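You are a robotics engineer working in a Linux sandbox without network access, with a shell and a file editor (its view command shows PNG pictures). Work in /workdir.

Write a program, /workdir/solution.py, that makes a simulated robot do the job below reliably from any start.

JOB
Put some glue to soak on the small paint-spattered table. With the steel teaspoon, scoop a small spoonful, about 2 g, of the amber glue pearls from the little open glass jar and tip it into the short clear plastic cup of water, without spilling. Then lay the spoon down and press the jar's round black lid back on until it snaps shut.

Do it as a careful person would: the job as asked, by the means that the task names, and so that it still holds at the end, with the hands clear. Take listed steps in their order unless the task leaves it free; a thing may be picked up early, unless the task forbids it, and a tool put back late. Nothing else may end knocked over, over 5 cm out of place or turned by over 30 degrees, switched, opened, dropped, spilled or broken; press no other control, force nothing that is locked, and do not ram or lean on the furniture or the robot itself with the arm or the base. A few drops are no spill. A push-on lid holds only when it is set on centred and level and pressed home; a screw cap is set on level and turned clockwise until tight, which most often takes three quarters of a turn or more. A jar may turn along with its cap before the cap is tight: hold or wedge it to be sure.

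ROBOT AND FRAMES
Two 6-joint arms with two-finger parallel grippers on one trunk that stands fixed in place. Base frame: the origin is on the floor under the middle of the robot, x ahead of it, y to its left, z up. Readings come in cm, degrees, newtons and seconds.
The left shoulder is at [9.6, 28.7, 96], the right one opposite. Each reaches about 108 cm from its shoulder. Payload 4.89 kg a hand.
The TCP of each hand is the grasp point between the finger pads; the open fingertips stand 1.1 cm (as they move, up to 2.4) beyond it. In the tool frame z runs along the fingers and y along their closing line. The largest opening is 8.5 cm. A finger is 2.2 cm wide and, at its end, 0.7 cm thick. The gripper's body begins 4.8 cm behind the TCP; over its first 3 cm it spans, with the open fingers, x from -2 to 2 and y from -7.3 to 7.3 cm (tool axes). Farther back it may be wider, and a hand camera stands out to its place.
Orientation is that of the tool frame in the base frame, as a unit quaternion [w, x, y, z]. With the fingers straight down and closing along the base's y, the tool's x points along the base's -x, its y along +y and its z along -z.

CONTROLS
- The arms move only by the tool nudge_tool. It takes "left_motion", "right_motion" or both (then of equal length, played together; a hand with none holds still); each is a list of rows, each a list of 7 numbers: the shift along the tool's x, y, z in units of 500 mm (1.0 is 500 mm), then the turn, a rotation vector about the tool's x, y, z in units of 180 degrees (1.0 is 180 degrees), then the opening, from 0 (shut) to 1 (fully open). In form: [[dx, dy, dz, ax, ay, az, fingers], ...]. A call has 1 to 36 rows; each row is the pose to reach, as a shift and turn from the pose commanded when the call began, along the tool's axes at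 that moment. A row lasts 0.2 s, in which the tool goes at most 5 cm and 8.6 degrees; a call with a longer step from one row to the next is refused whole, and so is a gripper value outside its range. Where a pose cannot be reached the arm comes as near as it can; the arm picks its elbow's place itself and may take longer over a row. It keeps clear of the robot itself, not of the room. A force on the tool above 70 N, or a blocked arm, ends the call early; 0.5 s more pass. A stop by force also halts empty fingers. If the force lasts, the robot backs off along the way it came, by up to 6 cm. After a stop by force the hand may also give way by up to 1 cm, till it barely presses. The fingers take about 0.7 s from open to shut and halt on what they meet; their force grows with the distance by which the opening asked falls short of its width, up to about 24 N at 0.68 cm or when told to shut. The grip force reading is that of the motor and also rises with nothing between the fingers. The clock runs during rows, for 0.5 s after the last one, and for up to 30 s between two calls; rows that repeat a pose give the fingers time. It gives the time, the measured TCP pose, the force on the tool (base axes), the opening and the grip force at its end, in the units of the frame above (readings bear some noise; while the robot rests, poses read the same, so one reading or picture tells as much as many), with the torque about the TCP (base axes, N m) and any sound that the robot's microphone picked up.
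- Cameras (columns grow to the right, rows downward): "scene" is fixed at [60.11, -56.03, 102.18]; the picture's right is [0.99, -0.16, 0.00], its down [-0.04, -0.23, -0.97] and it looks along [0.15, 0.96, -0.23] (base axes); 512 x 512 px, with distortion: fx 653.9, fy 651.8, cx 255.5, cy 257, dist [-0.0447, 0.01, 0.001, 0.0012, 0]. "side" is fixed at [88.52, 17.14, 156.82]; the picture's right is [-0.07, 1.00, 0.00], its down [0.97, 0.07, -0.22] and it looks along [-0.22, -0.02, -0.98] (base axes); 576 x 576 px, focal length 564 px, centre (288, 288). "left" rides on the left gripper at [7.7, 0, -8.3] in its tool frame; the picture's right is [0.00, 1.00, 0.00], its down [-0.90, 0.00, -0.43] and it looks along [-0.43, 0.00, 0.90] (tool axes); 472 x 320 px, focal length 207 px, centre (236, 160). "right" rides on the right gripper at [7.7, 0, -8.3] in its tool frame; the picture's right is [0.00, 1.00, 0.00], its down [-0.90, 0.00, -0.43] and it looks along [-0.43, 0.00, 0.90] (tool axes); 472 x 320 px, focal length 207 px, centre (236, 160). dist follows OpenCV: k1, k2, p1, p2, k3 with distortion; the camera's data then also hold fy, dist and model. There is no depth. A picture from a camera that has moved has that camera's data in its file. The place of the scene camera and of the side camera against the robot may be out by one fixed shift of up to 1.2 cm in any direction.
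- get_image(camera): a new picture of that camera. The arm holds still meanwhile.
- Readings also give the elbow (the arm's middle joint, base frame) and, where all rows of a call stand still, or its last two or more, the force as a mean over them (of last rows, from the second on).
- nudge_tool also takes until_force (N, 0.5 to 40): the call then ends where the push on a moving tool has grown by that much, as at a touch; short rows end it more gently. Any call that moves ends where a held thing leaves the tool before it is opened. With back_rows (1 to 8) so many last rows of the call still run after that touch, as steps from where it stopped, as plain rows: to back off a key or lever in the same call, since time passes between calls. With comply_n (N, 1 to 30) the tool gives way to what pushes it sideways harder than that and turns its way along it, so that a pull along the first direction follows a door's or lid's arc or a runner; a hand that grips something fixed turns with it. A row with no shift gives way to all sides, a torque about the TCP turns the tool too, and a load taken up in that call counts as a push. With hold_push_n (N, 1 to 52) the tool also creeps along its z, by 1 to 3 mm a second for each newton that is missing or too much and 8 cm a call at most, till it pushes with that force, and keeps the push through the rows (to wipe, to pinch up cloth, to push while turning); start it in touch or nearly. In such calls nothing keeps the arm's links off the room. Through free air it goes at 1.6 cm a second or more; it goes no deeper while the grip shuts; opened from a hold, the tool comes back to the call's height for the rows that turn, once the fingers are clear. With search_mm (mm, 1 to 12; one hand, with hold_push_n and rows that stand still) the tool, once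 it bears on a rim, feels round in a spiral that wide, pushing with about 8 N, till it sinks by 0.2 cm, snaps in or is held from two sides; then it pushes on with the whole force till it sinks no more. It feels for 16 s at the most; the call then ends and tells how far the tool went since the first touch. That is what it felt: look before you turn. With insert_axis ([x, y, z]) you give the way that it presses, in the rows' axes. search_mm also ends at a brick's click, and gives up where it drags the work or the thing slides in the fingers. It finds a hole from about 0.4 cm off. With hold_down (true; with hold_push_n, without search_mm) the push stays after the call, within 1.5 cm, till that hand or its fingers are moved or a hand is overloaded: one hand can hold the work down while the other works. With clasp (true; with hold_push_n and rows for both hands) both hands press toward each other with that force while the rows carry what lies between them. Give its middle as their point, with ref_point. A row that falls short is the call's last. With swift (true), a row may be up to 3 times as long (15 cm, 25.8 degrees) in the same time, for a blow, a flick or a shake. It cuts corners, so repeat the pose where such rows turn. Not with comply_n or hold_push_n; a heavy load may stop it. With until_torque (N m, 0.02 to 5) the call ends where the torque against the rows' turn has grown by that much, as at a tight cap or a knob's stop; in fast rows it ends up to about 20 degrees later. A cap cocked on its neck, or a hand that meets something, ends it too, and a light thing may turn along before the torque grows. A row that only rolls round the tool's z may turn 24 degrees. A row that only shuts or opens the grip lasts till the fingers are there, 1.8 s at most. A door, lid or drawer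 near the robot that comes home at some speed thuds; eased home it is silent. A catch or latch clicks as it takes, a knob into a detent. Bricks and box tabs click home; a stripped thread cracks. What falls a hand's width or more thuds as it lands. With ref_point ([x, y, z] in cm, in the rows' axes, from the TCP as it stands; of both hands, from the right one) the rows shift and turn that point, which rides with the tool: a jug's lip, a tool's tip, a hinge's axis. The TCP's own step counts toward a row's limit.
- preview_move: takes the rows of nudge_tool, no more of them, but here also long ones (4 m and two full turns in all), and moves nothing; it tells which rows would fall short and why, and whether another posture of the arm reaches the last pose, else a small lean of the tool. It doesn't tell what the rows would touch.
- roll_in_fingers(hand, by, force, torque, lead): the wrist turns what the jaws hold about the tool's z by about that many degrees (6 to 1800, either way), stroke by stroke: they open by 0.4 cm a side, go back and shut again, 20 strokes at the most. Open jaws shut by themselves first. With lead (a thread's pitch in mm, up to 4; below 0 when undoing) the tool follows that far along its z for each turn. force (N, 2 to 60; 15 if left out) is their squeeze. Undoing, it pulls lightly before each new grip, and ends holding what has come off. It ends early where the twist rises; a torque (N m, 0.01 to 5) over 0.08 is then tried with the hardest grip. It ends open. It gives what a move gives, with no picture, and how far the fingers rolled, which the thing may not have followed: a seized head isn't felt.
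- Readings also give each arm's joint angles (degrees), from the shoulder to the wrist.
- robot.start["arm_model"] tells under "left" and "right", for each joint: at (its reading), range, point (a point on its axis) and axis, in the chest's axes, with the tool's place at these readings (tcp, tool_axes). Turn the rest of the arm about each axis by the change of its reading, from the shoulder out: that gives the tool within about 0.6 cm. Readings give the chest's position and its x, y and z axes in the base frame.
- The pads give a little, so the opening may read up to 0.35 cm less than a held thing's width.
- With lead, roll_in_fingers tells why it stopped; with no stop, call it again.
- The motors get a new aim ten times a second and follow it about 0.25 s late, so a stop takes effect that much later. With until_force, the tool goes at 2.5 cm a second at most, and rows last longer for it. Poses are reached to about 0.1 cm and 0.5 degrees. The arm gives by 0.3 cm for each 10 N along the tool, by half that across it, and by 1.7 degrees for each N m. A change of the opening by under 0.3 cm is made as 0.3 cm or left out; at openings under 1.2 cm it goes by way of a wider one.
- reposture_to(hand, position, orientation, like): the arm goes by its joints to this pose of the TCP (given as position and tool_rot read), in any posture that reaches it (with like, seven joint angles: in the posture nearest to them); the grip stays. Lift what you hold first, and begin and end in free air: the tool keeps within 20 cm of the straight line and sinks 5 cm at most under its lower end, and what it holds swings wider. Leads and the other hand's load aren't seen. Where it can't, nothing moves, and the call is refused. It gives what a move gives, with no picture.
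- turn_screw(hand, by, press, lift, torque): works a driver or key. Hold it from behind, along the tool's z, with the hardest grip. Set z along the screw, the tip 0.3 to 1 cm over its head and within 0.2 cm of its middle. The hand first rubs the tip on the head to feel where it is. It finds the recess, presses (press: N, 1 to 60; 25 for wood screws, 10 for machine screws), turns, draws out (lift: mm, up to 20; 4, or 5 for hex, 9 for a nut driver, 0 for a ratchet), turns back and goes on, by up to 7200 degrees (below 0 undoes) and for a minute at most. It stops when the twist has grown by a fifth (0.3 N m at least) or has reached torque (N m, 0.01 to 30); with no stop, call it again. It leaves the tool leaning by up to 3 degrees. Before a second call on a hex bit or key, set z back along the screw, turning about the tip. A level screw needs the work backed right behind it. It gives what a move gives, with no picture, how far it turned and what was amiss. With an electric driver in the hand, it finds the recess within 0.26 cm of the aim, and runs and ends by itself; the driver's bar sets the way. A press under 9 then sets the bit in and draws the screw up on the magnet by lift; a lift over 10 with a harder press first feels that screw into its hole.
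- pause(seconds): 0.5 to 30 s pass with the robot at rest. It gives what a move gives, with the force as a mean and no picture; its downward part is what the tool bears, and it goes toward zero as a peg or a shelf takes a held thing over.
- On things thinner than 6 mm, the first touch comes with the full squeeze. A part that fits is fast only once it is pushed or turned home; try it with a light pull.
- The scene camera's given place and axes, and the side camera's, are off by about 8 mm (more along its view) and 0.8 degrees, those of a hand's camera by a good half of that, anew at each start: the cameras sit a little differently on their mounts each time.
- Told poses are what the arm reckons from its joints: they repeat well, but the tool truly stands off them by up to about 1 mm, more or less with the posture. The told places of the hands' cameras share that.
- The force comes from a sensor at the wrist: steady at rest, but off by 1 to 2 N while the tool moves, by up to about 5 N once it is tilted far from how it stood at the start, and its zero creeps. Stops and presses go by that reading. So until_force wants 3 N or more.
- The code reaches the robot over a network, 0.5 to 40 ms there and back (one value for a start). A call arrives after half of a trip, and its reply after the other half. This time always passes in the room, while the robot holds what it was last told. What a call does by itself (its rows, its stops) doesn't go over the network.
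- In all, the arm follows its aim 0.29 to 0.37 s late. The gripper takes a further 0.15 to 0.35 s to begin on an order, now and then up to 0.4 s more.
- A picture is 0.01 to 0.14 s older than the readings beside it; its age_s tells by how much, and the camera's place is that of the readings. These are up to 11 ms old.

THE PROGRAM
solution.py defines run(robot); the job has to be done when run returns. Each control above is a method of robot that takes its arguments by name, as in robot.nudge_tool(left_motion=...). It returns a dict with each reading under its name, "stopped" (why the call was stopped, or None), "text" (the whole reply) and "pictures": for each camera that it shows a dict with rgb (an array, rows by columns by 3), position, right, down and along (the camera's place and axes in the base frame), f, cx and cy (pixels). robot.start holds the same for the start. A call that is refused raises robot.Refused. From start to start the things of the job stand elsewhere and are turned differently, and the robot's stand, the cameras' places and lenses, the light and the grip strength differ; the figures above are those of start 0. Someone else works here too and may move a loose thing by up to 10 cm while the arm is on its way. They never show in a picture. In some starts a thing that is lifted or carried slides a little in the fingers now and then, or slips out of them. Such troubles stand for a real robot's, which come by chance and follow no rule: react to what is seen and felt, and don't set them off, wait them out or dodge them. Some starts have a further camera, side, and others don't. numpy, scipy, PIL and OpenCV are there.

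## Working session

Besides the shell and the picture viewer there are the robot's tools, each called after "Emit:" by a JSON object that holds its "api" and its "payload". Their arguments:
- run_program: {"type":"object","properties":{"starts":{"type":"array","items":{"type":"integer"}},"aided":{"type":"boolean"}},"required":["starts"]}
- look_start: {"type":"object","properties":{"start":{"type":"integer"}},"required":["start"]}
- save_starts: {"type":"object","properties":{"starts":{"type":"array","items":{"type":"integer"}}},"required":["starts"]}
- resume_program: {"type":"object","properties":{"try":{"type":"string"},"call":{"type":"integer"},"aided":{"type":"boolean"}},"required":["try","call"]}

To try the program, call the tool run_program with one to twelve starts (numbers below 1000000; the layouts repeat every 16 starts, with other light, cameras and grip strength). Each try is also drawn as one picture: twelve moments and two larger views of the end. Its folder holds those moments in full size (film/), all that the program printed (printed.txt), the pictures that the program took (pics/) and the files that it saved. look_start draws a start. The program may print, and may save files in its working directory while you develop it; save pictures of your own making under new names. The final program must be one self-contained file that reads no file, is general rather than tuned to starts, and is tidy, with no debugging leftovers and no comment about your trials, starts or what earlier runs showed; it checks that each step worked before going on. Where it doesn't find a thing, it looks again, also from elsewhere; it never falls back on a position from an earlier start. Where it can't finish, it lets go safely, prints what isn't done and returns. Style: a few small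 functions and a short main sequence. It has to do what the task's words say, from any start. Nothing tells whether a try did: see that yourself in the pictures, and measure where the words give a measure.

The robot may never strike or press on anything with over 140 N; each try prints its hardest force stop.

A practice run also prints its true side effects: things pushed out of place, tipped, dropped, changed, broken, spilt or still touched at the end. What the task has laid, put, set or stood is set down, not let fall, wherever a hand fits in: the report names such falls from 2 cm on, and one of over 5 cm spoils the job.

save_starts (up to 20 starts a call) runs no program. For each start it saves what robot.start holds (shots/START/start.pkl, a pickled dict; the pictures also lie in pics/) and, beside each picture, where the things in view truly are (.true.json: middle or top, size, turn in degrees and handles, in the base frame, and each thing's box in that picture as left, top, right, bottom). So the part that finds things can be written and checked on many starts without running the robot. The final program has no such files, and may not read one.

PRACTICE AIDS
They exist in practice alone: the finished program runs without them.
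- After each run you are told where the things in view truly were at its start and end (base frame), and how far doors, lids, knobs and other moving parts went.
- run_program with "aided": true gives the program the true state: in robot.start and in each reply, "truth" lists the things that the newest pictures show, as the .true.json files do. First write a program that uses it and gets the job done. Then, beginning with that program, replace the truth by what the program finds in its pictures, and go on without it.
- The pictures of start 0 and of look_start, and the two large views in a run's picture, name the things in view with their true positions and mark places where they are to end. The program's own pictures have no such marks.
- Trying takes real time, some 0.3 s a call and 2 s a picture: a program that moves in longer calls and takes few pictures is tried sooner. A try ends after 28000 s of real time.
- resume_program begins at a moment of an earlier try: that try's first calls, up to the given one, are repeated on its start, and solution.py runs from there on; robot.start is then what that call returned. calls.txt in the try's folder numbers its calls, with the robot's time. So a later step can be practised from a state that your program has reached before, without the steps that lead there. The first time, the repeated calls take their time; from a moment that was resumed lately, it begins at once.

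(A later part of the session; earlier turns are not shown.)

Emit:
{"api": "resume_program", "payload": {"try": "030_start50", "call": 135}}

```text
start 50: the program ran to its end; ended at 262 s after 63 calls; force stops 0; side effects: none; picture: runs/033_start50/film.png
truly, at the start (base frame, cm): teaspoon middle [76.3, 35.3, 67.1], turned 160.0 degrees; glue pearls jar middle [67.3, 21.2, 68.5], turned -92.0 degrees; plastic water cup middle [68.0, 11.0, 69.9], turned -90.0 degrees; square-headed lily slat middle [50.6, 65.9, 98.2], turned 0.0 degrees; pale lily slat middle [59.1, 65.9, 98.1], turned 0.0 degrees; coppered lily slat middle [42.5, 65.9, 97.9], turned 0.0 degrees; grape slat middle [67.9, 65.9, 98.0], turned 0.0 degrees; water lily slat middle [34.5, 65.9, 97.9], turned 0.0 degrees; laurel slat middle [26.8, 65.8, 97.6], turned 0.0 degrees; paint rag middle [68.3, 45.6, 67.9], its own corners [[60.0, 44.1, 65.7], [73.7, 41.1, 66.4], [76.0, 46.0, 66.4], [63.0, 49.4, 66.1]], 36% lying open; silvered olive slat middle [19.0, 65.8, 97.5], turned 0.0 degrees; rinsing mug middle [76.0, 52.4, 69.6], turned 135.0 degrees; olive slat middle [11.3, 65.8, 97.5], turned 0.0 degrees
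truly, at the end (base frame, cm): teaspoon middle [76.8, 35.8, 67.1], turned 134.0 degrees; glue pearls jar middle [67.3, 21.2, 68.5], turned -92.0 degrees; plastic water cup middle [68.0, 11.0, 69.9], turned -90.0 degrees; plastic palette middle [79.4, 37.0, 66.2], turned -90.0 degrees; paint rag middle [68.3, 45.6, 67.9], its own corners [[60.0, 44.0, 65.7], [73.7, 41.2, 66.4], [76.0, 46.0, 66.4], [63.0, 49.4, 66.1]], 36% lying open; rinsing mug middle [76.0, 52.4, 69.6], turned 135.0 degrees; glue pearls lid middle [83.0, 19.0, 66.6], turned -90.0 degrees; fine brush middle [98.0, 37.3, 84.9], turned 77.0 degrees; fine brush middle [90.9, 17.7, 66.2], turned 94.0 degrees; dark blue pot lid middle [99.6, 33.3, 73.6], turned -92.0 degrees; picture card middle [98.8, 41.8, 84.5], turned -90.0 degrees; dark blue paint pot middle [99.6, 33.3, 70.6], turned -92.0 degrees; wicker basket middle [99.2, 41.1, 79.2], turned -88.0 degrees; green earth pot lid middle [99.6, 25.6, 73.6], turned -88.0 degrees; red paint pot middle [99.6, 39.2, 70.6], turned -89.0 degrees; green earth paint pot middle [99.6, 25.6, 70.6], turned -88.0 degrees
[71.14 28.21 81.07] 0.27
held [ -0.4 -15.4  -1.4] score 0.66 no spoon 0.27
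sits False
held [ -0.6 -23.2   0.2] score 0.42 no spoon 0.27
lay True [ 0.02 -0.02  0.39]
laid [ 76.15  36.31 155.01] score 0.36
lay False
  spoon [ 76.88  36.08 140.88] score 0.80
spoon look [ 76.62  36.21 141.56] score 0.82 offset 0
spoon look [ 76.62  36.17 141.47] score 0.89 offset 0
touch [ 0.03 -0.01 -0.06]
grip spoon 0.8
SLIPPED spoon 0.0 [76.8 34.7 73.1]
  STOP stopped in row 7 (left hand): the held thing left the tool; the commanded pose is now the measured one [76.82 34.74 73.12]
take None
held [  1.8 -20.9  -0.1] score 0.45 no spoon 0.0
sits False
```

View /workdir/runs/033_start50/film.png

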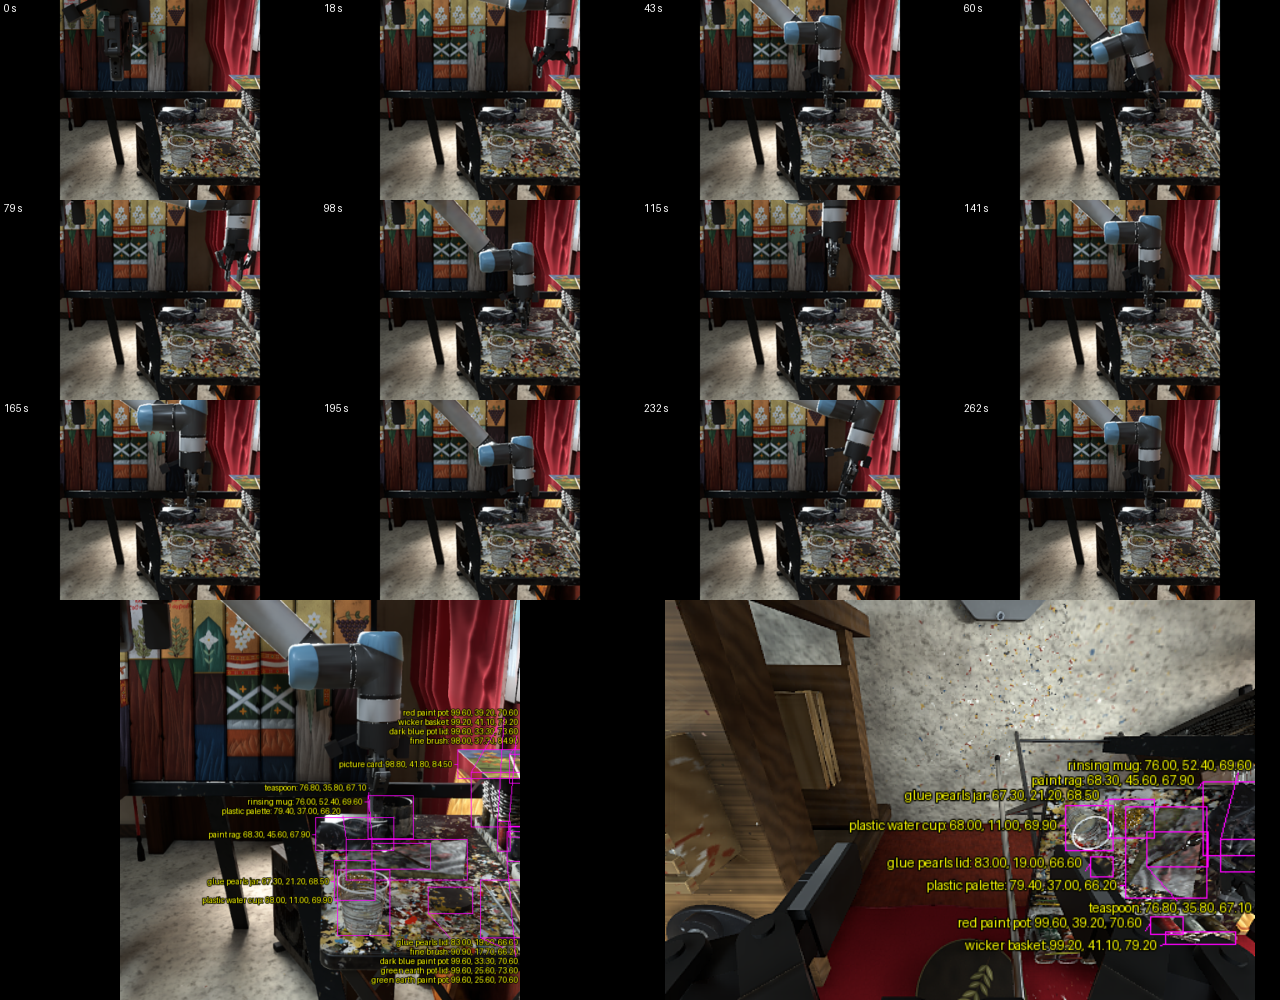

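```bash
cd /workdir; cat dev/shots.py; ls runs/033_start50 runs/033_start50/pics | head -60
```

```text
import sys,pickle,numpy as np,cv2
sh,fix,z,bowls=pickle.load(open(sys.argv[1]+'/shots.pkl','rb'))
tags=sys.argv[2].split(',') if len(sys.argv)>2 else None
ims=[]
for i,s in enumerate(sh):
    if (tags and s[0] not in tags) or (not tags and s[0]=='survey'): continue
    im=(255*(s[1]['rgb'][...,::-1]/255)**.75).astype(np.uint8).copy(); cv2.putText(im,'%d %s'%(i,s[0]),(4,310),0,.5,(0,255,255)); ims.append(im)
while len(ims)%4: ims.append(np.zeros_like(ims[0]))
cv2.imwrite('v.png',np.vstack([np.hstack(ims[i:i+4]) for i in range(0,len(ims),4)]))
runs/033_start50:
calls.txt
film
film.png
pics
printed.txt
shots.pkl
solution.py

runs/033_start50/pics:
161_left.json
161_left.png
163_left.json
163_left.png
165_left.json
165_left.png
168_left.json
168_left.png
172_left.json
172_left.png
174_left.json
174_left.png
176_left.json
176_left.png
183_left.json
183_left.png
189_left.json
189_left.png
191_left.json
191_left.png
193_left.json
193_left.png
196_left.json
196_left.png
198_left.json
198_left.png
200_left.json
200_left.png
202_left.json
202_left.png
204_left.json
204_left.png
207_left.json
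207_left.png
213_left.json
213_left.png
215_left.json
215_left.png
227_left.json
227_left.png
229_left.json
229_left.png
231_left.json
231_left.png
```

```bash
cd /workdir; python3 dev/shots.py runs/033_start50 held,laid,spoon
```

```text
(no output)
```

View /workdir/v.png

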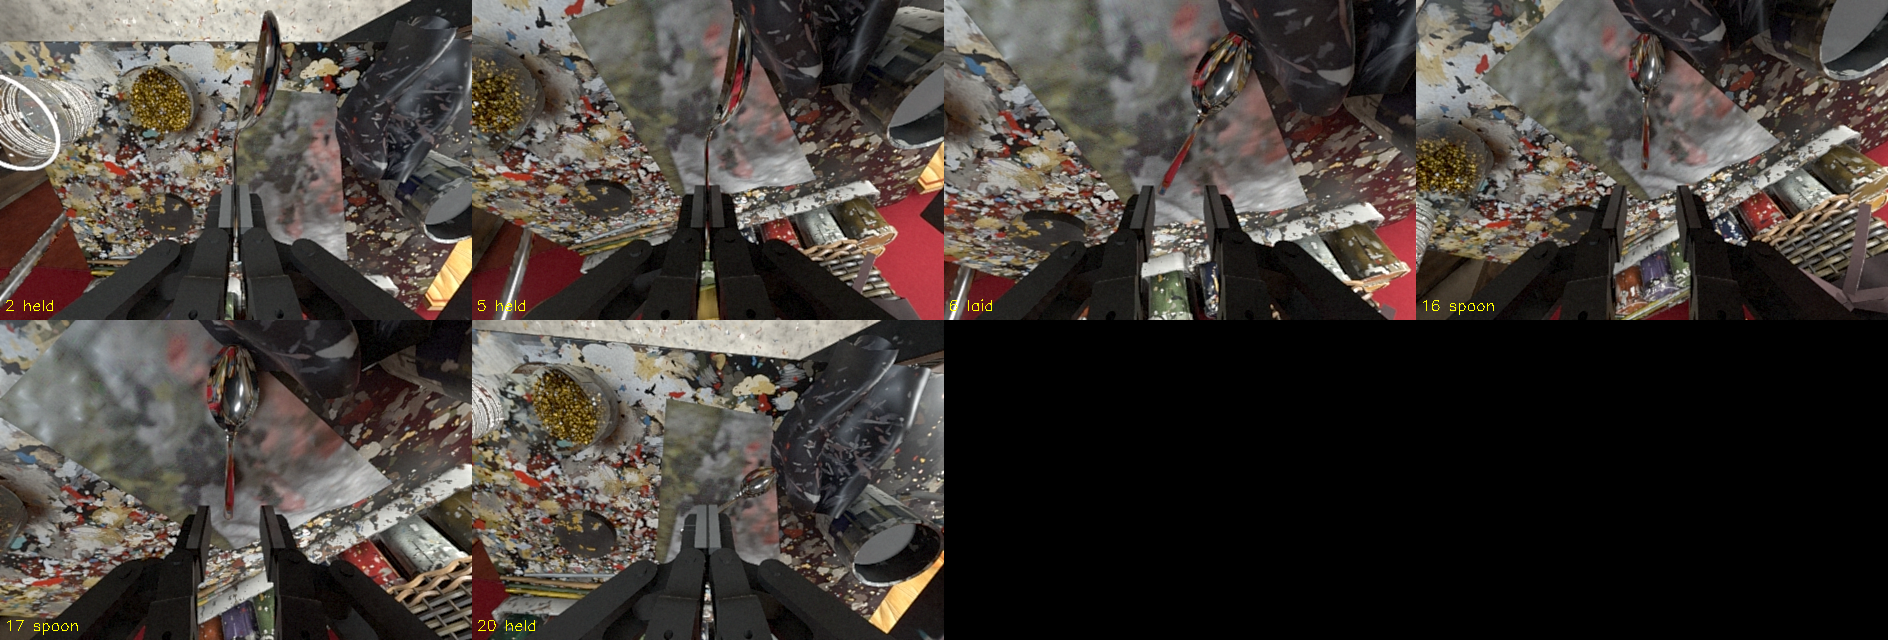

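```bash
cd /workdir; cp dev/sol.py solution.py; python3 -c "import solution"
```

```text
(no output)
```

Emit:
{"api": "run_program", "payload": {"starts": [59,61,62,63,64,65,66,67,68,69]}}

```text
start 59: the program ran to its end; ended at 335 s after 224 calls; force stops 0; side effects: none; picture: runs/034_start59/film.png
truly, at the start (base frame, cm): teaspoon middle [94.4, 38.7, 67.1], turned -13.0 degrees; glue pearls jar middle [90.0, 9.7, 68.5], turned 21.0 degrees; plastic water cup middle [76.1, 12.7, 69.9], turned 4.0 degrees; paint rag middle [78.3, 45.6, 67.9], its own corners [[70.0, 44.1, 65.7], [83.7, 41.1, 66.4], [86.0, 46.0, 66.4], [73.0, 49.4, 66.1]], 36% lying open; coppered lily slat middle [52.5, 65.9, 97.9], turned 0.0 degrees; square-headed lily slat middle [60.6, 65.9, 98.2], turned 0.0 degrees; water lily slat middle [44.5, 65.9, 97.9], turned 0.0 degrees; pale lily slat middle [69.1, 65.9, 98.1], turned 0.0 degrees; laurel slat middle [36.8, 65.8, 97.6], turned 0.0 degrees; grape slat middle [77.9, 65.9, 98.0], turned 0.0 degrees; plastic palette middle [89.3, 37.0, 66.2], turned -90.0 degrees; rinsing mug middle [86.0, 52.4, 69.6], turned 135.0 degrees; silvered olive slat middle [29.0, 65.8, 97.5], turned 0.0 degrees
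truly, at the end (base frame, cm): teaspoon middle [94.2, 38.7, 67.1], turned -13.0 degrees; glue pearls jar middle [90.1, 9.7, 68.5], turned 22.0 degrees; plastic water cup middle [76.1, 12.7, 69.9], turned 4.0 degrees; plastic palette middle [89.5, 36.9, 66.2], turned -90.0 degrees; paint rag middle [78.3, 45.6, 67.9], its own corners [[70.0, 44.0, 65.7], [83.7, 41.1, 66.4], [86.0, 46.0, 66.4], [73.0, 49.4, 66.1]], 36% lying open; rinsing mug middle [86.0, 52.4, 69.6], turned 135.0 degrees; fine brush middle [108.0, 37.3, 84.9], turned 77.0 degrees; picture card middle [108.8, 41.8, 84.5], turned -90.0 degrees; dark blue pot lid middle [109.6, 33.3, 73.6], turned -92.0 degrees; wicker basket middle [109.2, 41.1, 79.2], turned -88.0 degrees; red paint pot middle [109.6, 39.2, 70.6], turned -89.0 degrees; dark blue paint pot middle [109.6, 33.3, 70.6], turned -92.0 degrees; white pot lid middle [109.6, 45.2, 73.6], turned -91.0 degrees; green earth pot lid middle [109.6, 25.6, 73.6], turned -88.0 degrees; white paint pot middle [109.6, 45.2, 70.6], turned -91.0 degrees; fine brush middle [100.9, 17.7, 66.2], turned 94.0 degrees

start 61: the program ran to its end; ended at 393 s after 259 calls; force stops 0; side effects: none; picture: runs/034_start61/film.png
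truly, at the start (base frame, cm): teaspoon middle [88.8, 40.4, 67.1], turned -9.0 degrees; glue pearls jar middle [72.8, 23.4, 68.5], turned 175.0 degrees; plastic water cup middle [77.6, 10.5, 69.9], turned -102.0 degrees; pale lily slat middle [64.1, 65.9, 98.1], turned 0.0 degrees; square-headed lily slat middle [55.6, 65.9, 98.2], turned 0.0 degrees; grape slat middle [72.9, 65.9, 98.0], turned 0.0 degrees; coppered lily slat middle [47.5, 65.9, 97.9], turned 0.0 degrees; paint rag middle [73.3, 45.6, 67.9], its own corners [[65.0, 44.1, 65.7], [78.7, 41.1, 66.4], [81.0, 46.0, 66.4], [68.0, 49.4, 66.1]], 36% lying open; water lily slat middle [39.5, 65.9, 97.9], turned 0.0 degrees; rinsing mug middle [81.0, 52.4, 69.6], turned 135.0 degrees; laurel slat middle [31.8, 65.8, 97.6], turned 0.0 degrees; plastic palette middle [84.3, 37.0, 66.2], turned -90.0 degrees; picture card middle [103.8, 41.8, 84.5], turned -90.0 degrees; fine brush middle [103.0, 37.3, 84.9], turned 77.0 degrees; wicker basket middle [104.2, 41.1, 79.2], turned -88.0 degrees
truly, at the end (base frame, cm): teaspoon middle [88.3, 40.6, 67.1], turned -10.0 degrees; glue pearls jar middle [72.8, 23.5, 68.5], turned -179.0 degrees; plastic water cup middle [77.6, 10.5, 69.9], turned -102.0 degrees; plastic palette middle [84.4, 36.9, 66.2], turned -90.0 degrees; paint rag middle [73.3, 45.6, 67.9], its own corners [[65.0, 44.0, 65.7], [78.7, 41.1, 66.4], [81.0, 46.0, 66.4], [68.0, 49.4, 66.1]], 36% lying open; rinsing mug middle [81.0, 52.4, 69.6], turned 135.0 degrees; glue pearls lid middle [72.8, 23.5, 70.8], turned -82.0 degrees; fine brush middle [103.0, 37.3, 84.9], turned 77.0 degrees; picture card middle [103.8, 41.8, 84.5], turned -90.0 degrees; red pot lid middle [104.6, 39.2, 73.6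], turned -89.0 degrees; wicker basket middle [104.2, 41.1, 79.2], turned -88.0 degrees; dark blue pot lid middle [104.6, 33.3, 73.6], turned -92.0 degrees; red paint pot middle [104.6, 39.2, 70.6], turned -89.0 degrees; dark blue paint pot middle [104.6, 33.3, 70.6], turned -92.0 degrees; white paint pot middle [104.6, 45.2, 70.6], turned -91.0 degrees; raw sienna pot lid middle [104.6, 51.1, 73.6], turned -88.0 degrees

start 62: the program ran to its end; ended at 455 s after 300 calls; force stops 0; side effects: none; picture: runs/034_start62/film.png
truly, at the start (base frame, cm): teaspoon middle [85.0, 39.0, 67.1], turned 10.0 degrees; glue pearls jar middle [72.6, 28.1, 68.5], turned 164.0 degrees; plastic water cup middle [80.8, 14.5, 69.9], turned -80.0 degrees; coppered lily slat middle [47.5, 70.9, 97.9], turned 0.0 degrees; square-headed lily slat middle [55.6, 70.9, 98.2], turned 0.0 degrees; water lily slat middle [39.5, 70.9, 97.9], turned 0.0 degrees; pale lily slat middle [64.1, 70.9, 98.1], turned 0.0 degrees; laurel slat middle [31.8, 70.8, 97.6], turned 0.0 degrees; grape slat middle [72.9, 70.9, 98.0], turned 0.0 degrees; paint rag middle [73.4, 50.6, 67.9], its own corners [[65.0, 49.1, 65.7], [78.7, 46.1, 66.4], [81.0, 51.0, 66.4], [68.0, 54.4, 66.1]], 36% lying open; silvered olive slat middle [24.0, 70.8, 97.5], turned 0.0 degrees; rinsing mug middle [81.0, 57.4, 69.6], turned 135.0 degrees
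truly, at the end (base frame, cm): teaspoon middle [85.0, 39.1, 67.1], turned 15.0 degrees; glue pearls jar middle [72.4, 27.9, 68.5], turned 166.0 degrees; plastic water cup middle [80.8, 14.5, 69.9], turned -80.0 degrees; glue pearls lid middle [72.4, 27.9, 70.8], turned -90.0 degrees; plastic palette middle [84.4, 42.0, 66.2], turned -90.0 degrees; paint rag middle [73.3, 50.6, 67.9], its own corners [[65.0, 49.0, 65.7], [78.7, 46.1, 66.4], [81.0, 51.0, 66.4], [68.0, 54.4, 66.1]], 36% lying open; rinsing mug middle [81.0, 57.4, 69.6], turned 135.0 degrees; fine brush middle [103.0, 42.3, 84.9], turned 77.0 degrees; fine brush middle [95.9, 22.7, 66.2], turned 94.0 degrees; dark blue pot lid middle [104.6, 38.3, 73.6], turned -92.0 degrees; green earth pot lid middle [104.6, 30.6, 73.6], turned -88.0 degrees; dark blue paint pot middle [104.6, 38.3, 70.6], turned -92.0 degrees; picture card middle [103.8, 46.8, 84.5], turned -90.0 degrees; wicker basket middle [104.2, 46.1, 79.2], turned -88.0 degrees; green earth paint pot middle [104.6, 30.6, 70.6], turned -88.0 degrees; red paint pot middle [104.6, 44.2, 70.6], turned -89.0 degrees

start 63: the program ran to its end; ended at 568 s after 369 calls; force stops 0; side effects: none; picture: runs/034_start63/film.png
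truly, at the start (base frame, cm): teaspoon middle [89.4, 41.7, 67.2], turned -68.0 degrees; glue pearls jar middle [76.4, 24.7, 68.5], turned -157.0 degrees; plastic water cup middle [71.3, 14.1, 69.9], turned 169.0 degrees; pale lily slat middle [64.1, 70.9, 98.1], turned 0.0 degrees; grape slat middle [72.9, 70.9, 98.0], turned 0.0 degrees; square-headed lily slat middle [55.6, 70.9, 98.2], turned 0.0 degrees; coppered lily slat middle [47.5, 70.9, 97.9], turned 0.0 degrees; paint rag middle [73.4, 50.6, 67.9], its own corners [[65.0, 49.1, 65.7], [78.7, 46.1, 66.4], [81.0, 51.0, 66.4], [68.0, 54.4, 66.1]], 36% lying open; rinsing mug middle [81.0, 57.4, 69.6], turned 135.0 degrees; plastic palette middle [84.3, 42.0, 66.2], turned -90.0 degrees; fine brush middle [103.0, 42.3, 84.9], turned 77.0 degrees; picture card middle [103.8, 46.8, 84.5], turned -90.0 degrees; glue pearls lid middle [88.0, 24.0, 66.6], turned -90.0 degrees; wicker basket middle [104.2, 46.1, 79.2], turned -88.0 degrees
truly, at the end (base frame, cm): teaspoon middle [89.3, 41.8, 67.2], turned -67.0 degrees; glue pearls jar middle [76.5, 24.4, 68.5], turned -150.0 degrees; plastic water cup middle [71.3, 14.1, 69.9], turned 169.0 degrees; plastic palette middle [84.4, 42.0, 66.2], turned -90.0 degrees; paint rag middle [73.3, 50.6, 67.9], its own corners [[65.0, 49.0, 65.7], [78.7, 46.1, 66.4], [81.0, 51.0, 66.4], [68.0, 54.4, 66.1]], 36% lying open; glue pearls lid middle [76.5, 24.4, 70.8], turned -86.0 degrees; rinsing mug middle [81.0, 57.4, 69.6], turned 135.0 degrees; fine brush middle [103.0, 42.3, 84.9], turned 77.0 degrees; picture card middle [103.8, 46.8, 84.5], turned -90.0 degrees; red pot lid middle [104.6, 44.2, 73.6], turned -89.0 degrees; wicker basket middle [104.2, 46.1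, 79.2], turned -88.0 degrees; fine brush middle [95.9, 22.7, 66.2], turned 94.0 degrees; dark blue paint pot middle [104.6, 38.3, 70.6], turned -92.0 degrees; red paint pot middle [104.6, 44.2, 70.6], turned -89.0 degrees; white pot lid middle [104.6, 50.2, 73.6], turned -91.0 degrees; white paint pot middle [104.6, 50.2, 70.6], turned -91.0 degrees

start 64: the program ran to its end; ended at 437 s after 287 calls; force stops 0; side effects: none; picture: runs/034_start64/film.png
truly, at the start (base frame, cm): teaspoon middle [87.2, 32.5, 67.1], turned 25.0 degrees; glue pearls jar middle [77.7, 21.0, 68.5], turned -48.0 degrees; plastic water cup middle [78.0, 11.0, 69.9], turned -90.0 degrees; square-headed lily slat middle [60.6, 65.9, 98.2], turned 0.0 degrees; coppered lily slat middle [52.5, 65.9, 97.9], turned 0.0 degrees; pale lily slat middle [69.1, 65.9, 98.1], turned 0.0 degrees; water lily slat middle [44.5, 65.9, 97.9], turned 0.0 degrees; grape slat middle [77.9, 65.9, 98.0], turned 0.0 degrees; laurel slat middle [36.8, 65.8, 97.6], turned 0.0 degrees; silvered olive slat middle [29.0, 65.8, 97.5], turned 0.0 degrees; paint rag middle [78.3, 45.6, 67.9], its own corners [[70.0, 44.1, 65.7], [83.7, 41.1, 66.4], [86.0, 46.0, 66.4], [73.0, 49.4, 66.1]], 36% lying open; olive slat middle [21.3, 65.8, 97.5], turned 0.0 degrees; rinsing mug middle [86.0, 52.4, 69.6], turned 135.0 degrees; chrome maulstick middle [98.0, -1.2, 59.1], turned -90.0 degrees
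truly, at the end (base frame, cm): teaspoon middle [87.2, 32.3, 67.1], turned 26.0 degrees; glue pearls jar middle [77.7, 21.1, 68.5], turned -47.0 degrees; plastic water cup middle [78.0, 11.0, 69.9], turned -90.0 degrees; glue pearls lid middle [77.7, 21.1, 70.8], turned -129.0 degrees; plastic palette middle [89.4, 36.9, 66.2], turned -90.0 degrees; paint rag middle [78.3, 45.6, 67.9], its own corners [[70.0, 44.0, 65.7], [83.7, 41.1, 66.4], [86.0, 46.0, 66.4], [73.0, 49.4, 66.1]], 36% lying open; rinsing mug middle [86.0, 52.4, 69.6], turned 135.0 degrees; fine brush middle [100.9, 17.7, 66.2], turned 94.0 degrees; fine brush middle [108.0, 37.3, 84.9], turned 77.0 degrees; dark blue pot lid middle [109.6, 33.3, 73.6], turned -92.0 degrees; green earth pot lid middle [109.6, 25.6, 73.6], turned -88.0 degrees; fine brush middle [102.8, 15.4, 66.4], turned 87.0 degrees; dark blue paint pot middle [109.6, 33.3, 70.6], turned -92.0 degrees; green earth paint pot middle [109.6, 25.6, 70.6], turned -88.0 degrees; red pot lid middle [109.6, 39.2, 73.6], turned -89.0 degrees; picture card middle [108.8, 41.8, 84.5], turned -90.0 degrees

start 65: the program ran to its end; ended at 262 s after 185 calls; force stops 0; side effects: none; picture: runs/034_start65/film.png
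truly, at the start (base frame, cm): teaspoon middle [82.7, 31.0, 67.1], turned -176.0 degrees; glue pearls jar middle [75.0, 22.0, 68.5], turned -90.0 degrees; plastic water cup middle [76.4, 12.1, 69.9], turned -113.0 degrees; coppered lily slat middle [47.4, 65.9, 97.9], turned 0.0 degrees; square-headed lily slat middle [55.6, 65.9, 98.2], turned 0.0 degrees; pale lily slat middle [64.1, 65.9, 98.1], turned 0.0 degrees; water lily slat middle [39.5, 65.9, 97.9], turned 0.0 degrees; grape slat middle [72.9, 65.9, 98.0], turned 0.0 degrees; paint rag middle [73.3, 45.6, 67.9], its own corners [[65.0, 44.1, 65.7], [78.7, 41.1, 66.4], [81.0, 46.0, 66.4], [68.0, 49.4, 66.1]], 36% lying open; rinsing mug middle [81.0, 52.4, 69.6], turned 135.0 degrees; plastic palette middle [84.3, 37.0, 66.2], turned -90.0 degrees
truly, at the end (base frame, cm): teaspoon middle [82.8, 31.0, 67.1], turned -177.0 degrees; glue pearls jar middle [75.0, 22.0, 68.5], turned -90.0 degrees; plastic water cup middle [76.4, 12.1, 69.9], turned -113.0 degrees; glue pearls lid middle [75.0, 22.0, 70.8], turned -125.0 degrees; plastic palette middle [84.4, 37.0, 66.2], turned -90.0 degrees; paint rag middle [73.3, 45.6, 67.9], its own corners [[65.0, 44.1, 65.7], [78.7, 41.2, 66.4], [81.0, 46.0, 66.4], [68.0, 49.4, 66.1]], 36% lying open; fine brush middle [95.9, 17.7, 66.2], turned 94.0 degrees; rinsing mug middle [81.0, 52.4, 69.6], turned 135.0 degrees; fine brush middle [103.0, 37.3, 84.9], turned 77.0 degrees; fine brush middle [97.8, 15.4, 66.4], turned 87.0 degrees; green earth pot lid middle [104.6, 25.6, 73.6], turned -88.0 degrees; dark blue pot lid middle [104.6, 33.3, 73.6], turned -92.0 degrees; green earth paint pot middle [104.6, 25.6, 70.6], turned -88.0 degrees; dark blue paint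 pot middle [104.6, 33.3, 70.6], turned -92.0 degrees; fine brush middle [99.3, 14.9, 66.3], turned 87.0 degrees; violet pot lid middle [104.6, 19.7, 73.6], turned -91.0 degrees

start 66: the program ran to its end; ended at 280 s after 185 calls; force stops 0; side effects: none; picture: runs/034_start66/film.png
truly, at the start (base frame, cm): teaspoon middle [76.3, 35.3, 67.1], turned 160.0 degrees; glue pearls jar middle [67.3, 21.2, 68.5], turned -92.0 degrees; plastic water cup middle [68.0, 11.0, 69.9], turned -90.0 degrees; pale lily slat middle [59.1, 65.9, 98.1], turned 0.0 degrees; square-headed lily slat middle [50.6, 65.9, 98.2], turned 0.0 degrees; grape slat middle [67.9, 65.9, 98.0], turned 0.0 degrees; coppered lily slat middle [42.5, 65.9, 97.9], turned 0.0 degrees; paint rag middle [68.3, 45.6, 67.9], its own corners [[60.0, 44.1, 65.7], [73.7, 41.1, 66.4], [76.0, 46.0, 66.4], [63.0, 49.4, 66.1]], 36% lying open; water lily slat middle [34.5, 65.9, 97.9], turned 0.0 degrees; rinsing mug middle [76.0, 52.4, 69.6], turned 135.0 degrees; laurel slat middle [26.8, 65.8, 97.6], turned 0.0 degrees; plastic palette middle [79.3, 37.0, 66.2], turned -90.0 degrees; picture card middle [98.8, 41.8, 84.5], turned -90.0 degrees; silvered olive slat middle [19.0, 65.8, 97.5], turned 0.0 degrees; wicker basket middle [99.2, 41.1, 79.2], turned -88.0 degrees
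truly, at the end (base frame, cm): teaspoon middle [76.4, 35.2, 67.1], turned 159.0 degrees; glue pearls jar middle [67.3, 21.2, 68.5], turned -92.0 degrees; plastic water cup middle [68.0, 11.0, 69.9], turned -90.0 degrees; glue pearls lid middle [67.3, 21.2, 70.8], turned -125.0 degrees; plastic palette middle [79.4, 37.0, 66.2], turned -90.0 degrees; paint rag middle [68.3, 45.6, 67.9], its own corners [[60.0, 44.0, 65.7], [73.7, 41.1, 66.4], [76.0, 46.0, 66.4], [63.0, 49.4, 66.1]], 36% lying open; rinsing mug middle [76.0, 52.4, 69.6], turned 135.0 degrees; fine brush middle [90.9, 17.7, 66.2], turned 94.0 degrees; dark blue pot lid middle [99.6, 33.3, 73.6], turned -92.0 degrees; picture card middle [98.8, 41.8, 84.5], turned -90.0 degrees; red pot lid middle [99.6, 39.2, 73.6], turned -89.0 degrees; dark blue paint pot middle [99.6, 33.3, 70.6], turned -92.0 degrees; wicker basket middle [99.2, 41.1, 79.2], turned -88.0 degrees; red paint pot middle [99.6, 39.2, 70.6], turned -89.0 degrees; fine brush middle [92.8, 15.4, 66.4], turned 87.0 degrees; white paint pot middle [99.6, 45.2, 70.6], turned -91.0 degrees

start 67: the program ran to its end; ended at 1141 s after 763 calls; force stops 0; side effects: none; picture: runs/034_start67/film.png
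truly, at the start (base frame, cm): teaspoon middle [82.9, 35.5, 67.1], turned -161.0 degrees; glue pearls jar middle [67.5, 20.9, 68.5], turned -59.0 degrees; plastic water cup middle [68.0, 11.0, 69.9], turned -90.0 degrees; paint rag middle [68.3, 45.6, 67.9], its own corners [[60.0, 44.1, 65.7], [73.7, 41.1, 66.4], [76.0, 46.0, 66.4], [63.0, 49.4, 66.1]], 36% lying open; square-headed lily slat middle [50.6, 65.9, 98.2], turned 0.0 degrees; pale lily slat middle [59.1, 65.9, 98.1], turned 0.0 degrees; coppered lily slat middle [42.5, 65.9, 97.9], turned 0.0 degrees; grape slat middle [67.9, 65.9, 98.0], turned 0.0 degrees; water lily slat middle [34.5, 65.9, 97.9], turned 0.0 degrees; rinsing mug middle [76.0, 52.4, 69.6], turned 135.0 degrees; plastic palette middle [79.3, 37.0, 66.2], turned -90.0 degrees; laurel slat middle [26.8, 65.8, 97.6], turned 0.0 degrees; glue pearls lid middle [83.0, 19.0, 66.6], turned -90.0 degrees; silvered olive slat middle [19.0, 65.8, 97.5], turned 0.0 degrees
truly, at the end (base frame, cm): teaspoon middle [71.2, 20.5, 71.0], turned -178.0 degrees; glue pearls jar middle [67.6, 20.9, 68.5], turned -59.0 degrees; plastic water cup middle [68.0, 11.0, 69.9], turned -90.0 degrees; plastic palette middle [79.3, 37.0, 66.2], turned -90.0 degrees; paint rag middle [68.3, 45.6, 67.9], its own corners [[60.0, 44.1, 65.7], [73.7, 41.1, 66.4], [76.0, 46.0, 66.4], [63.0, 49.4, 66.1]], 36% lying open; rinsing mug middle [76.0, 52.4, 69.6], turned 135.0 degrees; glue pearls lid middle [83.0, 19.0, 66.6], turned -90.0 degrees; fine brush middle [98.0, 37.3, 84.9], turned 77.0 degrees; dark blue pot lid middle [99.6, 33.3, 73.6], turned -92.0 degrees; fine brush middle [90.9, 17.7, 66.2], turned 94.0 degrees; picture card middle [98.8, 41.8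, 84.5], turned -90.0 degrees; dark blue paint pot middle [99.6, 33.3, 70.6], turned -92.0 degrees; wicker basket middle [99.2, 41.1, 79.2], turned -88.0 degrees; green earth pot lid middle [99.6, 25.6, 73.6], turned -88.0 degrees; red paint pot middle [99.6, 39.2, 70.6], turned -89.0 degrees; green earth paint pot middle [99.6, 25.6, 70.6], turned -88.0 degrees

start 68: the program ran to its end; ended at 578 s after 382 calls; force stops 0; side effects: none; picture: runs/034_start68/film.png
truly, at the start (base frame, cm): teaspoon middle [78.8, 36.0, 67.0], turned 18.0 degrees; glue pearls jar middle [71.7, 22.8, 68.5], turned 72.0 degrees; plastic water cup middle [73.4, 12.7, 69.9], turned -173.0 degrees; square-headed lily slat middle [55.6, 65.9, 98.2], turned 0.0 degrees; coppered lily slat middle [47.5, 65.9, 97.9], turned 0.0 degrees; pale lily slat middle [64.1, 65.9, 98.1], turned 0.0 degrees; water lily slat middle [39.5, 65.9, 97.9], turned 0.0 degrees; grape slat middle [72.9, 65.9, 98.0], turned 0.0 degrees; paint rag middle [73.3, 45.6, 67.9], its own corners [[65.0, 44.1, 65.7], [78.7, 41.1, 66.4], [81.0, 46.0, 66.4], [68.0, 49.4, 66.1]], 36% lying open; laurel slat middle [31.8, 65.8, 97.6], turned 0.0 degrees; rinsing mug middle [81.0, 52.4, 69.6], turned 135.0 degrees; plastic palette middle [84.3, 37.0, 66.2], turned -90.0 degrees; glue pearls lid middle [88.0, 19.0, 66.6], turned -90.0 degrees
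truly, at the end (base frame, cm): teaspoon middle [78.8, 36.0, 67.0], turned 17.0 degrees; glue pearls jar middle [71.6, 23.1, 68.5], turned 79.0 degrees; plastic water cup middle [73.4, 12.7, 69.9], turned -173.0 degrees; glue pearls lid middle [71.6, 23.1, 70.8], turned -121.0 degrees; plastic palette middle [84.4, 36.9, 66.2], turned -90.0 degrees; paint rag middle [73.3, 45.6, 67.9], its own corners [[65.0, 44.0, 65.7], [78.7, 41.1, 66.4], [81.0, 46.0, 66.4], [68.0, 49.4, 66.1]], 36% lying open; rinsing mug middle [81.0, 52.4, 69.6], turned 135.0 degrees; fine brush middle [95.9, 17.7, 66.2], turned 94.0 degrees; picture card middle [103.8, 41.8, 84.5], turned -90.0 degrees; red pot lid middle [104.6, 39.2, 73.6], turned -89.0 degrees; wicker basket middle [104.2, 41.1, 79.2], turned -88.0 degrees; dark blue paint pot middle [104.6, 33.3, 70.6], turned -92.0 degrees; red paint pot middle [104.6, 39.2, 70.6], turned -89.0 degrees; white pot lid middle [104.6, 45.2, 73.6], turned -91.0 degrees; fine brush middle [97.8, 15.4, 66.4], turned 87.0 degrees; white paint pot middle [104.6, 45.2, 70.6], turned -91.0 degrees

start 69: the program ran to its end; ended at 544 s after 369 calls; force stops 0; side effects: none; picture: runs/034_start69/film.png
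truly, at the start (base frame, cm): teaspoon middle [88.0, 32.6, 67.1], turned 159.0 degrees; glue pearls jar middle [77.4, 21.5, 68.5], turned 31.0 degrees; plastic water cup middle [73.0, 11.0, 69.9], turned -90.0 degrees; square-headed lily slat middle [55.6, 65.9, 98.2], turned 0.0 degrees; pale lily slat middle [64.1, 65.9, 98.1], turned 0.0 degrees; coppered lily slat middle [47.5, 65.9, 97.9], turned 0.0 degrees; grape slat middle [72.9, 65.9, 98.0], turned 0.0 degrees; water lily slat middle [39.5, 65.9, 97.9], turned 0.0 degrees; laurel slat middle [31.8, 65.8, 97.6], turned 0.0 degrees; paint rag middle [73.3, 45.6, 67.9], its own corners [[65.0, 44.1, 65.7], [78.7, 41.1, 66.4], [81.0, 46.0, 66.4], [68.0, 49.4, 66.1]], 36% lying open; rinsing mug middle [81.0, 52.4, 69.6], turned 135.0 degrees; silvered olive slat middle [24.0, 65.8, 97.5], turned 0.0 degrees; glue pearls lid middle [88.0, 19.0, 66.6], turned -90.0 degrees; plastic palette middle [84.3, 37.0, 66.2], turned -90.0 degrees; chrome maulstick middle [93.0, -1.2, 59.1], turned -90.0 degrees
truly, at the end (base frame, cm): teaspoon middle [88.1, 32.6, 67.1], turned 159.0 degrees; glue pearls jar middle [77.3, 21.3, 68.5], turned 32.0 degrees; plastic water cup middle [73.0, 11.0, 69.9], turned -90.0 degrees; glue pearls lid middle [77.3, 21.3, 70.8], turned -80.0 degrees; plastic palette middle [84.4, 36.9, 66.2], turned -90.0 degrees; paint rag middle [73.3, 45.6, 67.9], its own corners [[65.0, 44.0, 65.7], [78.7, 41.1, 66.4], [81.0, 46.0, 66.4], [68.0, 49.4, 66.1]], 36% lying open; rinsing mug middle [81.0, 52.4, 69.6], turned 135.0 degrees; fine brush middle [95.9, 17.7, 66.2], turned 94.0 degrees; fine brush middle [103.0, 37.3, 84.9], turned 77.0 degrees; dark blue pot lid middle [104.6, 33.3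, 73.6], turned -92.0 degrees; green earth pot lid middle [104.6, 25.6, 73.6], turned -88.0 degrees; dark blue paint pot middle [104.6, 33.3, 70.6], turned -92.0 degrees; fine brush middle [97.8, 15.4, 66.4], turned 87.0 degrees; green earth paint pot middle [104.6, 25.6, 70.6], turned -88.0 degrees; picture card middle [103.8, 41.8, 84.5], turned -90.0 degrees; wicker basket middle [104.2, 41.1, 79.2], turned -88.0 degrees
```

```bash
cd /workdir; python3 dev/log.py runs/034_*; cat runs/034_*/printed.txt
```

```text
59 S0.85 w0.76 e<-0.5,19> e e 
     !!REGRIP
     e<-0.1,21> lay0.19 laid0.84 w0.76 e<-0.1,9> e 3.6<0.2,11> 3.8(s0.78) 2.0<0.6,14> @42 cup=1.90 e e<1.0,17> lay laid1.04 w7.24 slide (0, 0) 0.83 0.83 gap4.32 press True 7.58 min 0.3 0.38 0.27
61 S0.85 w0.76 e<0.2,10> e 3.2 3.1 2.8<0.2,14> 2.6 2.1 @46 cup=2.55 e e 3.4 3.4 3.4<0.6,16> 3.1 2.2 @46 cup=2.41 e e lay0.27 laid0.83 w7.24 slide (1, -2) 0.79 0.79 gap4.95 gap4.22 press True 7.67 min 0.48 0.39 0.32
62 S0.89 w0.76 e<-0.1,10> e 2.8 3.2 3.2 3.0 3.0 2.5 2.3 0.5 e e 3.3 3.1 3.1 3.1 3.1 2.8 1.7 @50 cup=1.75 e e lay0.19 laid0.75 w7.24 slide (0, 0) 0.96 0.96 gap5.00 gap4.33 press True 7.69 min 0.48 0.41 0.38
63 S0.87 w0.76 e<-0.1,5> e 3.2 3.2 2.9 2.8 2.6 2.6 1.5 e e 2.8 2.9 2.9 2.8 2.9 2.9 1.4 e e 3.1 3.0 3.0 3.0 3.0 3.0 2.0 @50 cup=1.91 e e lay0.09 laid0.94 w7.24 slide (0, 0) 0.99 0.99 gap4.97 gap4.22 press True 7.59 min 0.46 0.26 0.38
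64 S1.07 w0.75 e<0.1,8> e 4.0 3.9 3.9 3.7 3.0 2.9 2.7 1.5 e e 3.3 3.2 3.1 2.5 2.6 2.1 @48 cup=2.15 e e lay0.09 laid0.79 w7.24 slide (0, 0) 0.91 0.91 gap5.04 gap4.30 press True 7.56 min 0.38 0.34 0.25
65 S0.99 w0.81 e<-0.1,-4> e 3.9 4.0 3.5 3.3 2.7 2.0 @48 cup=2.21 e e lay0.15 laid0.89 w7.25 slide (0, 0) 0.90 0.90 gap4.33 press True 7.66 min 0.44 0.22 0.42
66 S1.04 w0.82 e<-0.1,-4> e 3.3 3.4 2.8 2.6 2.7 1.7 @48 cup=1.68 e e lay0.08 laid1.04 w7.25 slide (0, 0) 0.94 0.94 gap4.33 press True 7.61 min 0.41 0.2 0.36
67 S0.67 w0.82 e<-0.2,1> e<-0.0,6> 2.8 
     !!pitch 40 held [ -0.2 -10.7   0. ] score 0.67 no spoon 0.74
     e<0.0,18> e 2.7 2.6 2.4 2.1(s0.97) 
     !!SLIPPED spoon 0.0 [73.6 20.9 79.8]
     
     !!  STOP stopped in row 4 (left hand): the held thing left the tool; the commanded pose is now the measured one [73.62 20.9  79.81]
     
     !!held [-0.3 25.9  0. ] score 0.58 no spoon 0.0
     S0.45 S0.52 S0.47 S0.50 w0.23 S0.46 S0.51 w0.23 S0.45 S0.52 w0.23 S0.45 S0.52 w0.23 S0.45 S0.53 w0.23 S0.50 S0.51 S0.44 S0.52 S0.44 S0.54 S0.44 S0.51 S0.47 S0.53 S0.46 S0.51 S0.48 S0.53 
     !!Not done: put the glue to soak, lay the spoon down, set the lid on the jar, press the lid shut (no attempt worked).
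     min 0.38 0.38 0.3
68 S0.89 w0.76 e<-0.1,9> e 3.2 3.1 3.0 2.8 2.8 2.5 1.7 @50 cup=1.54 e e 3.3 3.4 3.3 3.4 3.4 3.3 2.9 0.9 e e 3.0 2.8 2.5 2.7 2.5 2.0 @48 cup=1.81 e e lay0.07 laid0.74 w7.24 slide (0, 0) 0.91 0.91 gap4.95 gap4.30 press True 7.64 min 0.46 0.33 0.4
69 S0.91 w0.8 e<-0.0,-3> e 3.5 3.4 3.2 2.7 2.7 2.3 1.5 e e 3.3 3.2 3.0 2.9 2.9 1.6 e e 3.4 3.4 3.3 2.9 2.5 2.4 1.7 @50 cup=1.73 e e lay0.12 laid0.95 w7.26 slide (0, 0) 0.98 0.98 gap4.99 gap4.18 press False 7.54 press False 7.55 press False 7.57 
     !!Not done: press the lid shut (no attempt worked).
     min 0.44 0.26 0.37
```

```bash
cd /workdir; head -40 runs/034_start67/log.txt; cat runs/034_start69/snap.txt; tail -12 runs/034_start69/log.txt; grep -h "^set" runs/034_*/log.txt
```

```text
fix [-0.03  0.28 -1.03] [-0.05  0.52  0.28] 66.01
  spoon [ 82.84  35.83 203.01] score 0.67
(jar 0.38) (cup 0.45) (lid 0.30) spoon look [ 83.06  35.57 198.64] score 0.77 offset 0
spoon look [ 82.97  35.49 199.2 ] score 0.83 offset 0
touch [-0.01  0.04 -0.  ]
grip spoon 0.82
held [-0.2  0.8 -0.8] score 1.33 fill 0.00 0.82
(cup 0.43) locate cup [68.05 11.  ] moved 0.02
(jar 0.48) locate jar [67.54 20.86] moved 0.07
aim jar 180
held [-0.   6.4 -0.8] score 1.38 fill 0.00 0.82
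pitch 38 held [-0.   9.  -0.3] score 1.03 fill 2.85 0.74
pitch 40 held [ -0.2 -10.7   0. ] score 0.67 no spoon 0.74
held [ 0.  18.4 -0.4] score 1.39 fill 0.00 0.74
(cup 0.43) locate cup [68.06 11.03] moved 0.03
(jar 0.51) locate jar [67.58 20.87] moved 0.04
aim jar 180
held [ 0.  18.4 -0.2] score 1.67 fill 0.00 0.74
pitch 38 held [ 0.1 16.9 -0. ] score 1.07 fill 2.79 0.74
pitch 40 held [ 0.1 17.3 -0.2] score 1.14 fill 2.65 0.74
pitch 42 held [ 0.  16.8 -0.3] score 1.07 fill 2.49 0.74
pitch 44 held [ 0.1 20.5 -0.9] score 0.97 fill 2.16 0.7
SLIPPED spoon 0.0 [73.6 20.9 79.8]
  STOP stopped in row 4 (left hand): the held thing left the tool; the commanded pose is now the measured one [73.62 20.9  79.81]
aim cup 180
(cup 0.38) locate cup [68.07 10.99] moved 0.04
held [-0.3 25.9  0. ] score 0.58 no spoon 0.0
  spoon [102.7   44.15 179.85] score 0.45
  spoon [60.97 24.26 89.36] score 0.52
spoon look [60.99 23.43 93.22] score 0.48 offset 0
spoon look [60.97 23.48 93.46] score 0.49 offset 0
  spoon [102.79  44.2  180.45] score 0.47
  spoon [ 71.9   20.95 187.68] score 0.50
spoon look [ 72.39  20.97 184.73] score 0.50 offset 0
spoon look [ 72.14  20.42 181.84] score 0.52 offset 0
touch [ 0.03 -0.01 -0.41]
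grip spoon 0.23
  spoon [102.79  44.13 179.77] score 0.46
  spoon [ 71.9   20.94 185.71] score 0.51
spoon look [ 72.53  20.46 182.81] score 0.53 offset 0
time: 492.8
left_position: [77.11, 21.32, 71.91]
left_tool_rot: [0.006, -0.088, 0.996, -0.002]
left_contact_force: [0.1, 0.5, 1.7]
left_mean force: [-0.44, 0.65, 7.5]
left_wrist_torque: [-0.11, -0.02, 0.03]
left_width: 7.26
left_grasp_force: 34.7
left_joint angles: [5.7, 51.8, 0.0, 80.3, 132.8, 89.9, 15.8]
left_elbow: [39.2, 38.0, 122.3]
right_position: [47.95, -15.01, 107.98]
right_tool_rot: [0.0, 0.0, 1.0, 0.0]
right_contact_force: [0.0, -0.1, 0.2]
right_mean force: [-0.1, -0.09, 0.3]
right_wrist_torque: [-0.02, 0.01, 0.01]
right_width: 8.51
right_grasp_force: 0.2
right_joint angles: [17.2, -0.8, 0.0, 100.1, 99.3, 90.0, 17.2]
right_elbow: [5.21, -41.49, 138.52]
left joints allow a turn about the tool's z of: [190.0, -160.0]
the left tool went since the first touch: [-0.4, -0.03, -0.78]
chest position: [0.01, -0.0, 96.0]
chest axes: [[1.0, 0.0, 0.0001], [0.0, 1.0, 0.0], [-0.0001, 0.0, 1.0]]
heard: snap
stopped in row 10 (left hand): it sank and bears again, or is held from two sides; the commanded pose is now the measured one
aim lid 180
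lid touch [0.02 0.01 1.04]
grip lid 7.26
aim jar 190
(jar 0.45) locate jar [77.42 21.39] moved 0.09
lid slide (0, 0) score 0.98 0.98
set [ 0.07 -0.01  6.64] gap 4.99 7.26
set [-0.31 -0.07  5.83] gap 4.18 7.26
press False 7.54
press False 7.55
press False 7.57
Not done: press the lid shut (no attempt worked).
set [-0.02  0.03  5.96] gap 4.32 7.24
set [-0.01  0.    6.69] gap 4.95 7.2
set [0.09 0.16 5.96] gap 4.22 7.2
set [0.04 0.03 6.71] gap 5.00 7.24
set [-0.14 -0.06  6.04] gap 4.33 7.24
set [0.05 0.   6.61] gap 4.97 7.24
set [-0.03 -0.22  5.86] gap 4.22 7.24
set [-0.   -0.02  6.69] gap 5.04 7.24
set [-0.02  0.13  5.95] gap 4.30 7.24
set [-0.01  0.04  6.06] gap 4.33 7.25
set [0.   0.04 5.96] gap 4.33 7.25
set [0.   0.03 6.62] gap 4.95 7.24
set [-0.07  0.34  5.97] gap 4.30 7.24
set [ 0.07 -0.01  6.64] gap 4.99 7.26
set [-0.31 -0.07  5.83] gap 4.18 7.26
```

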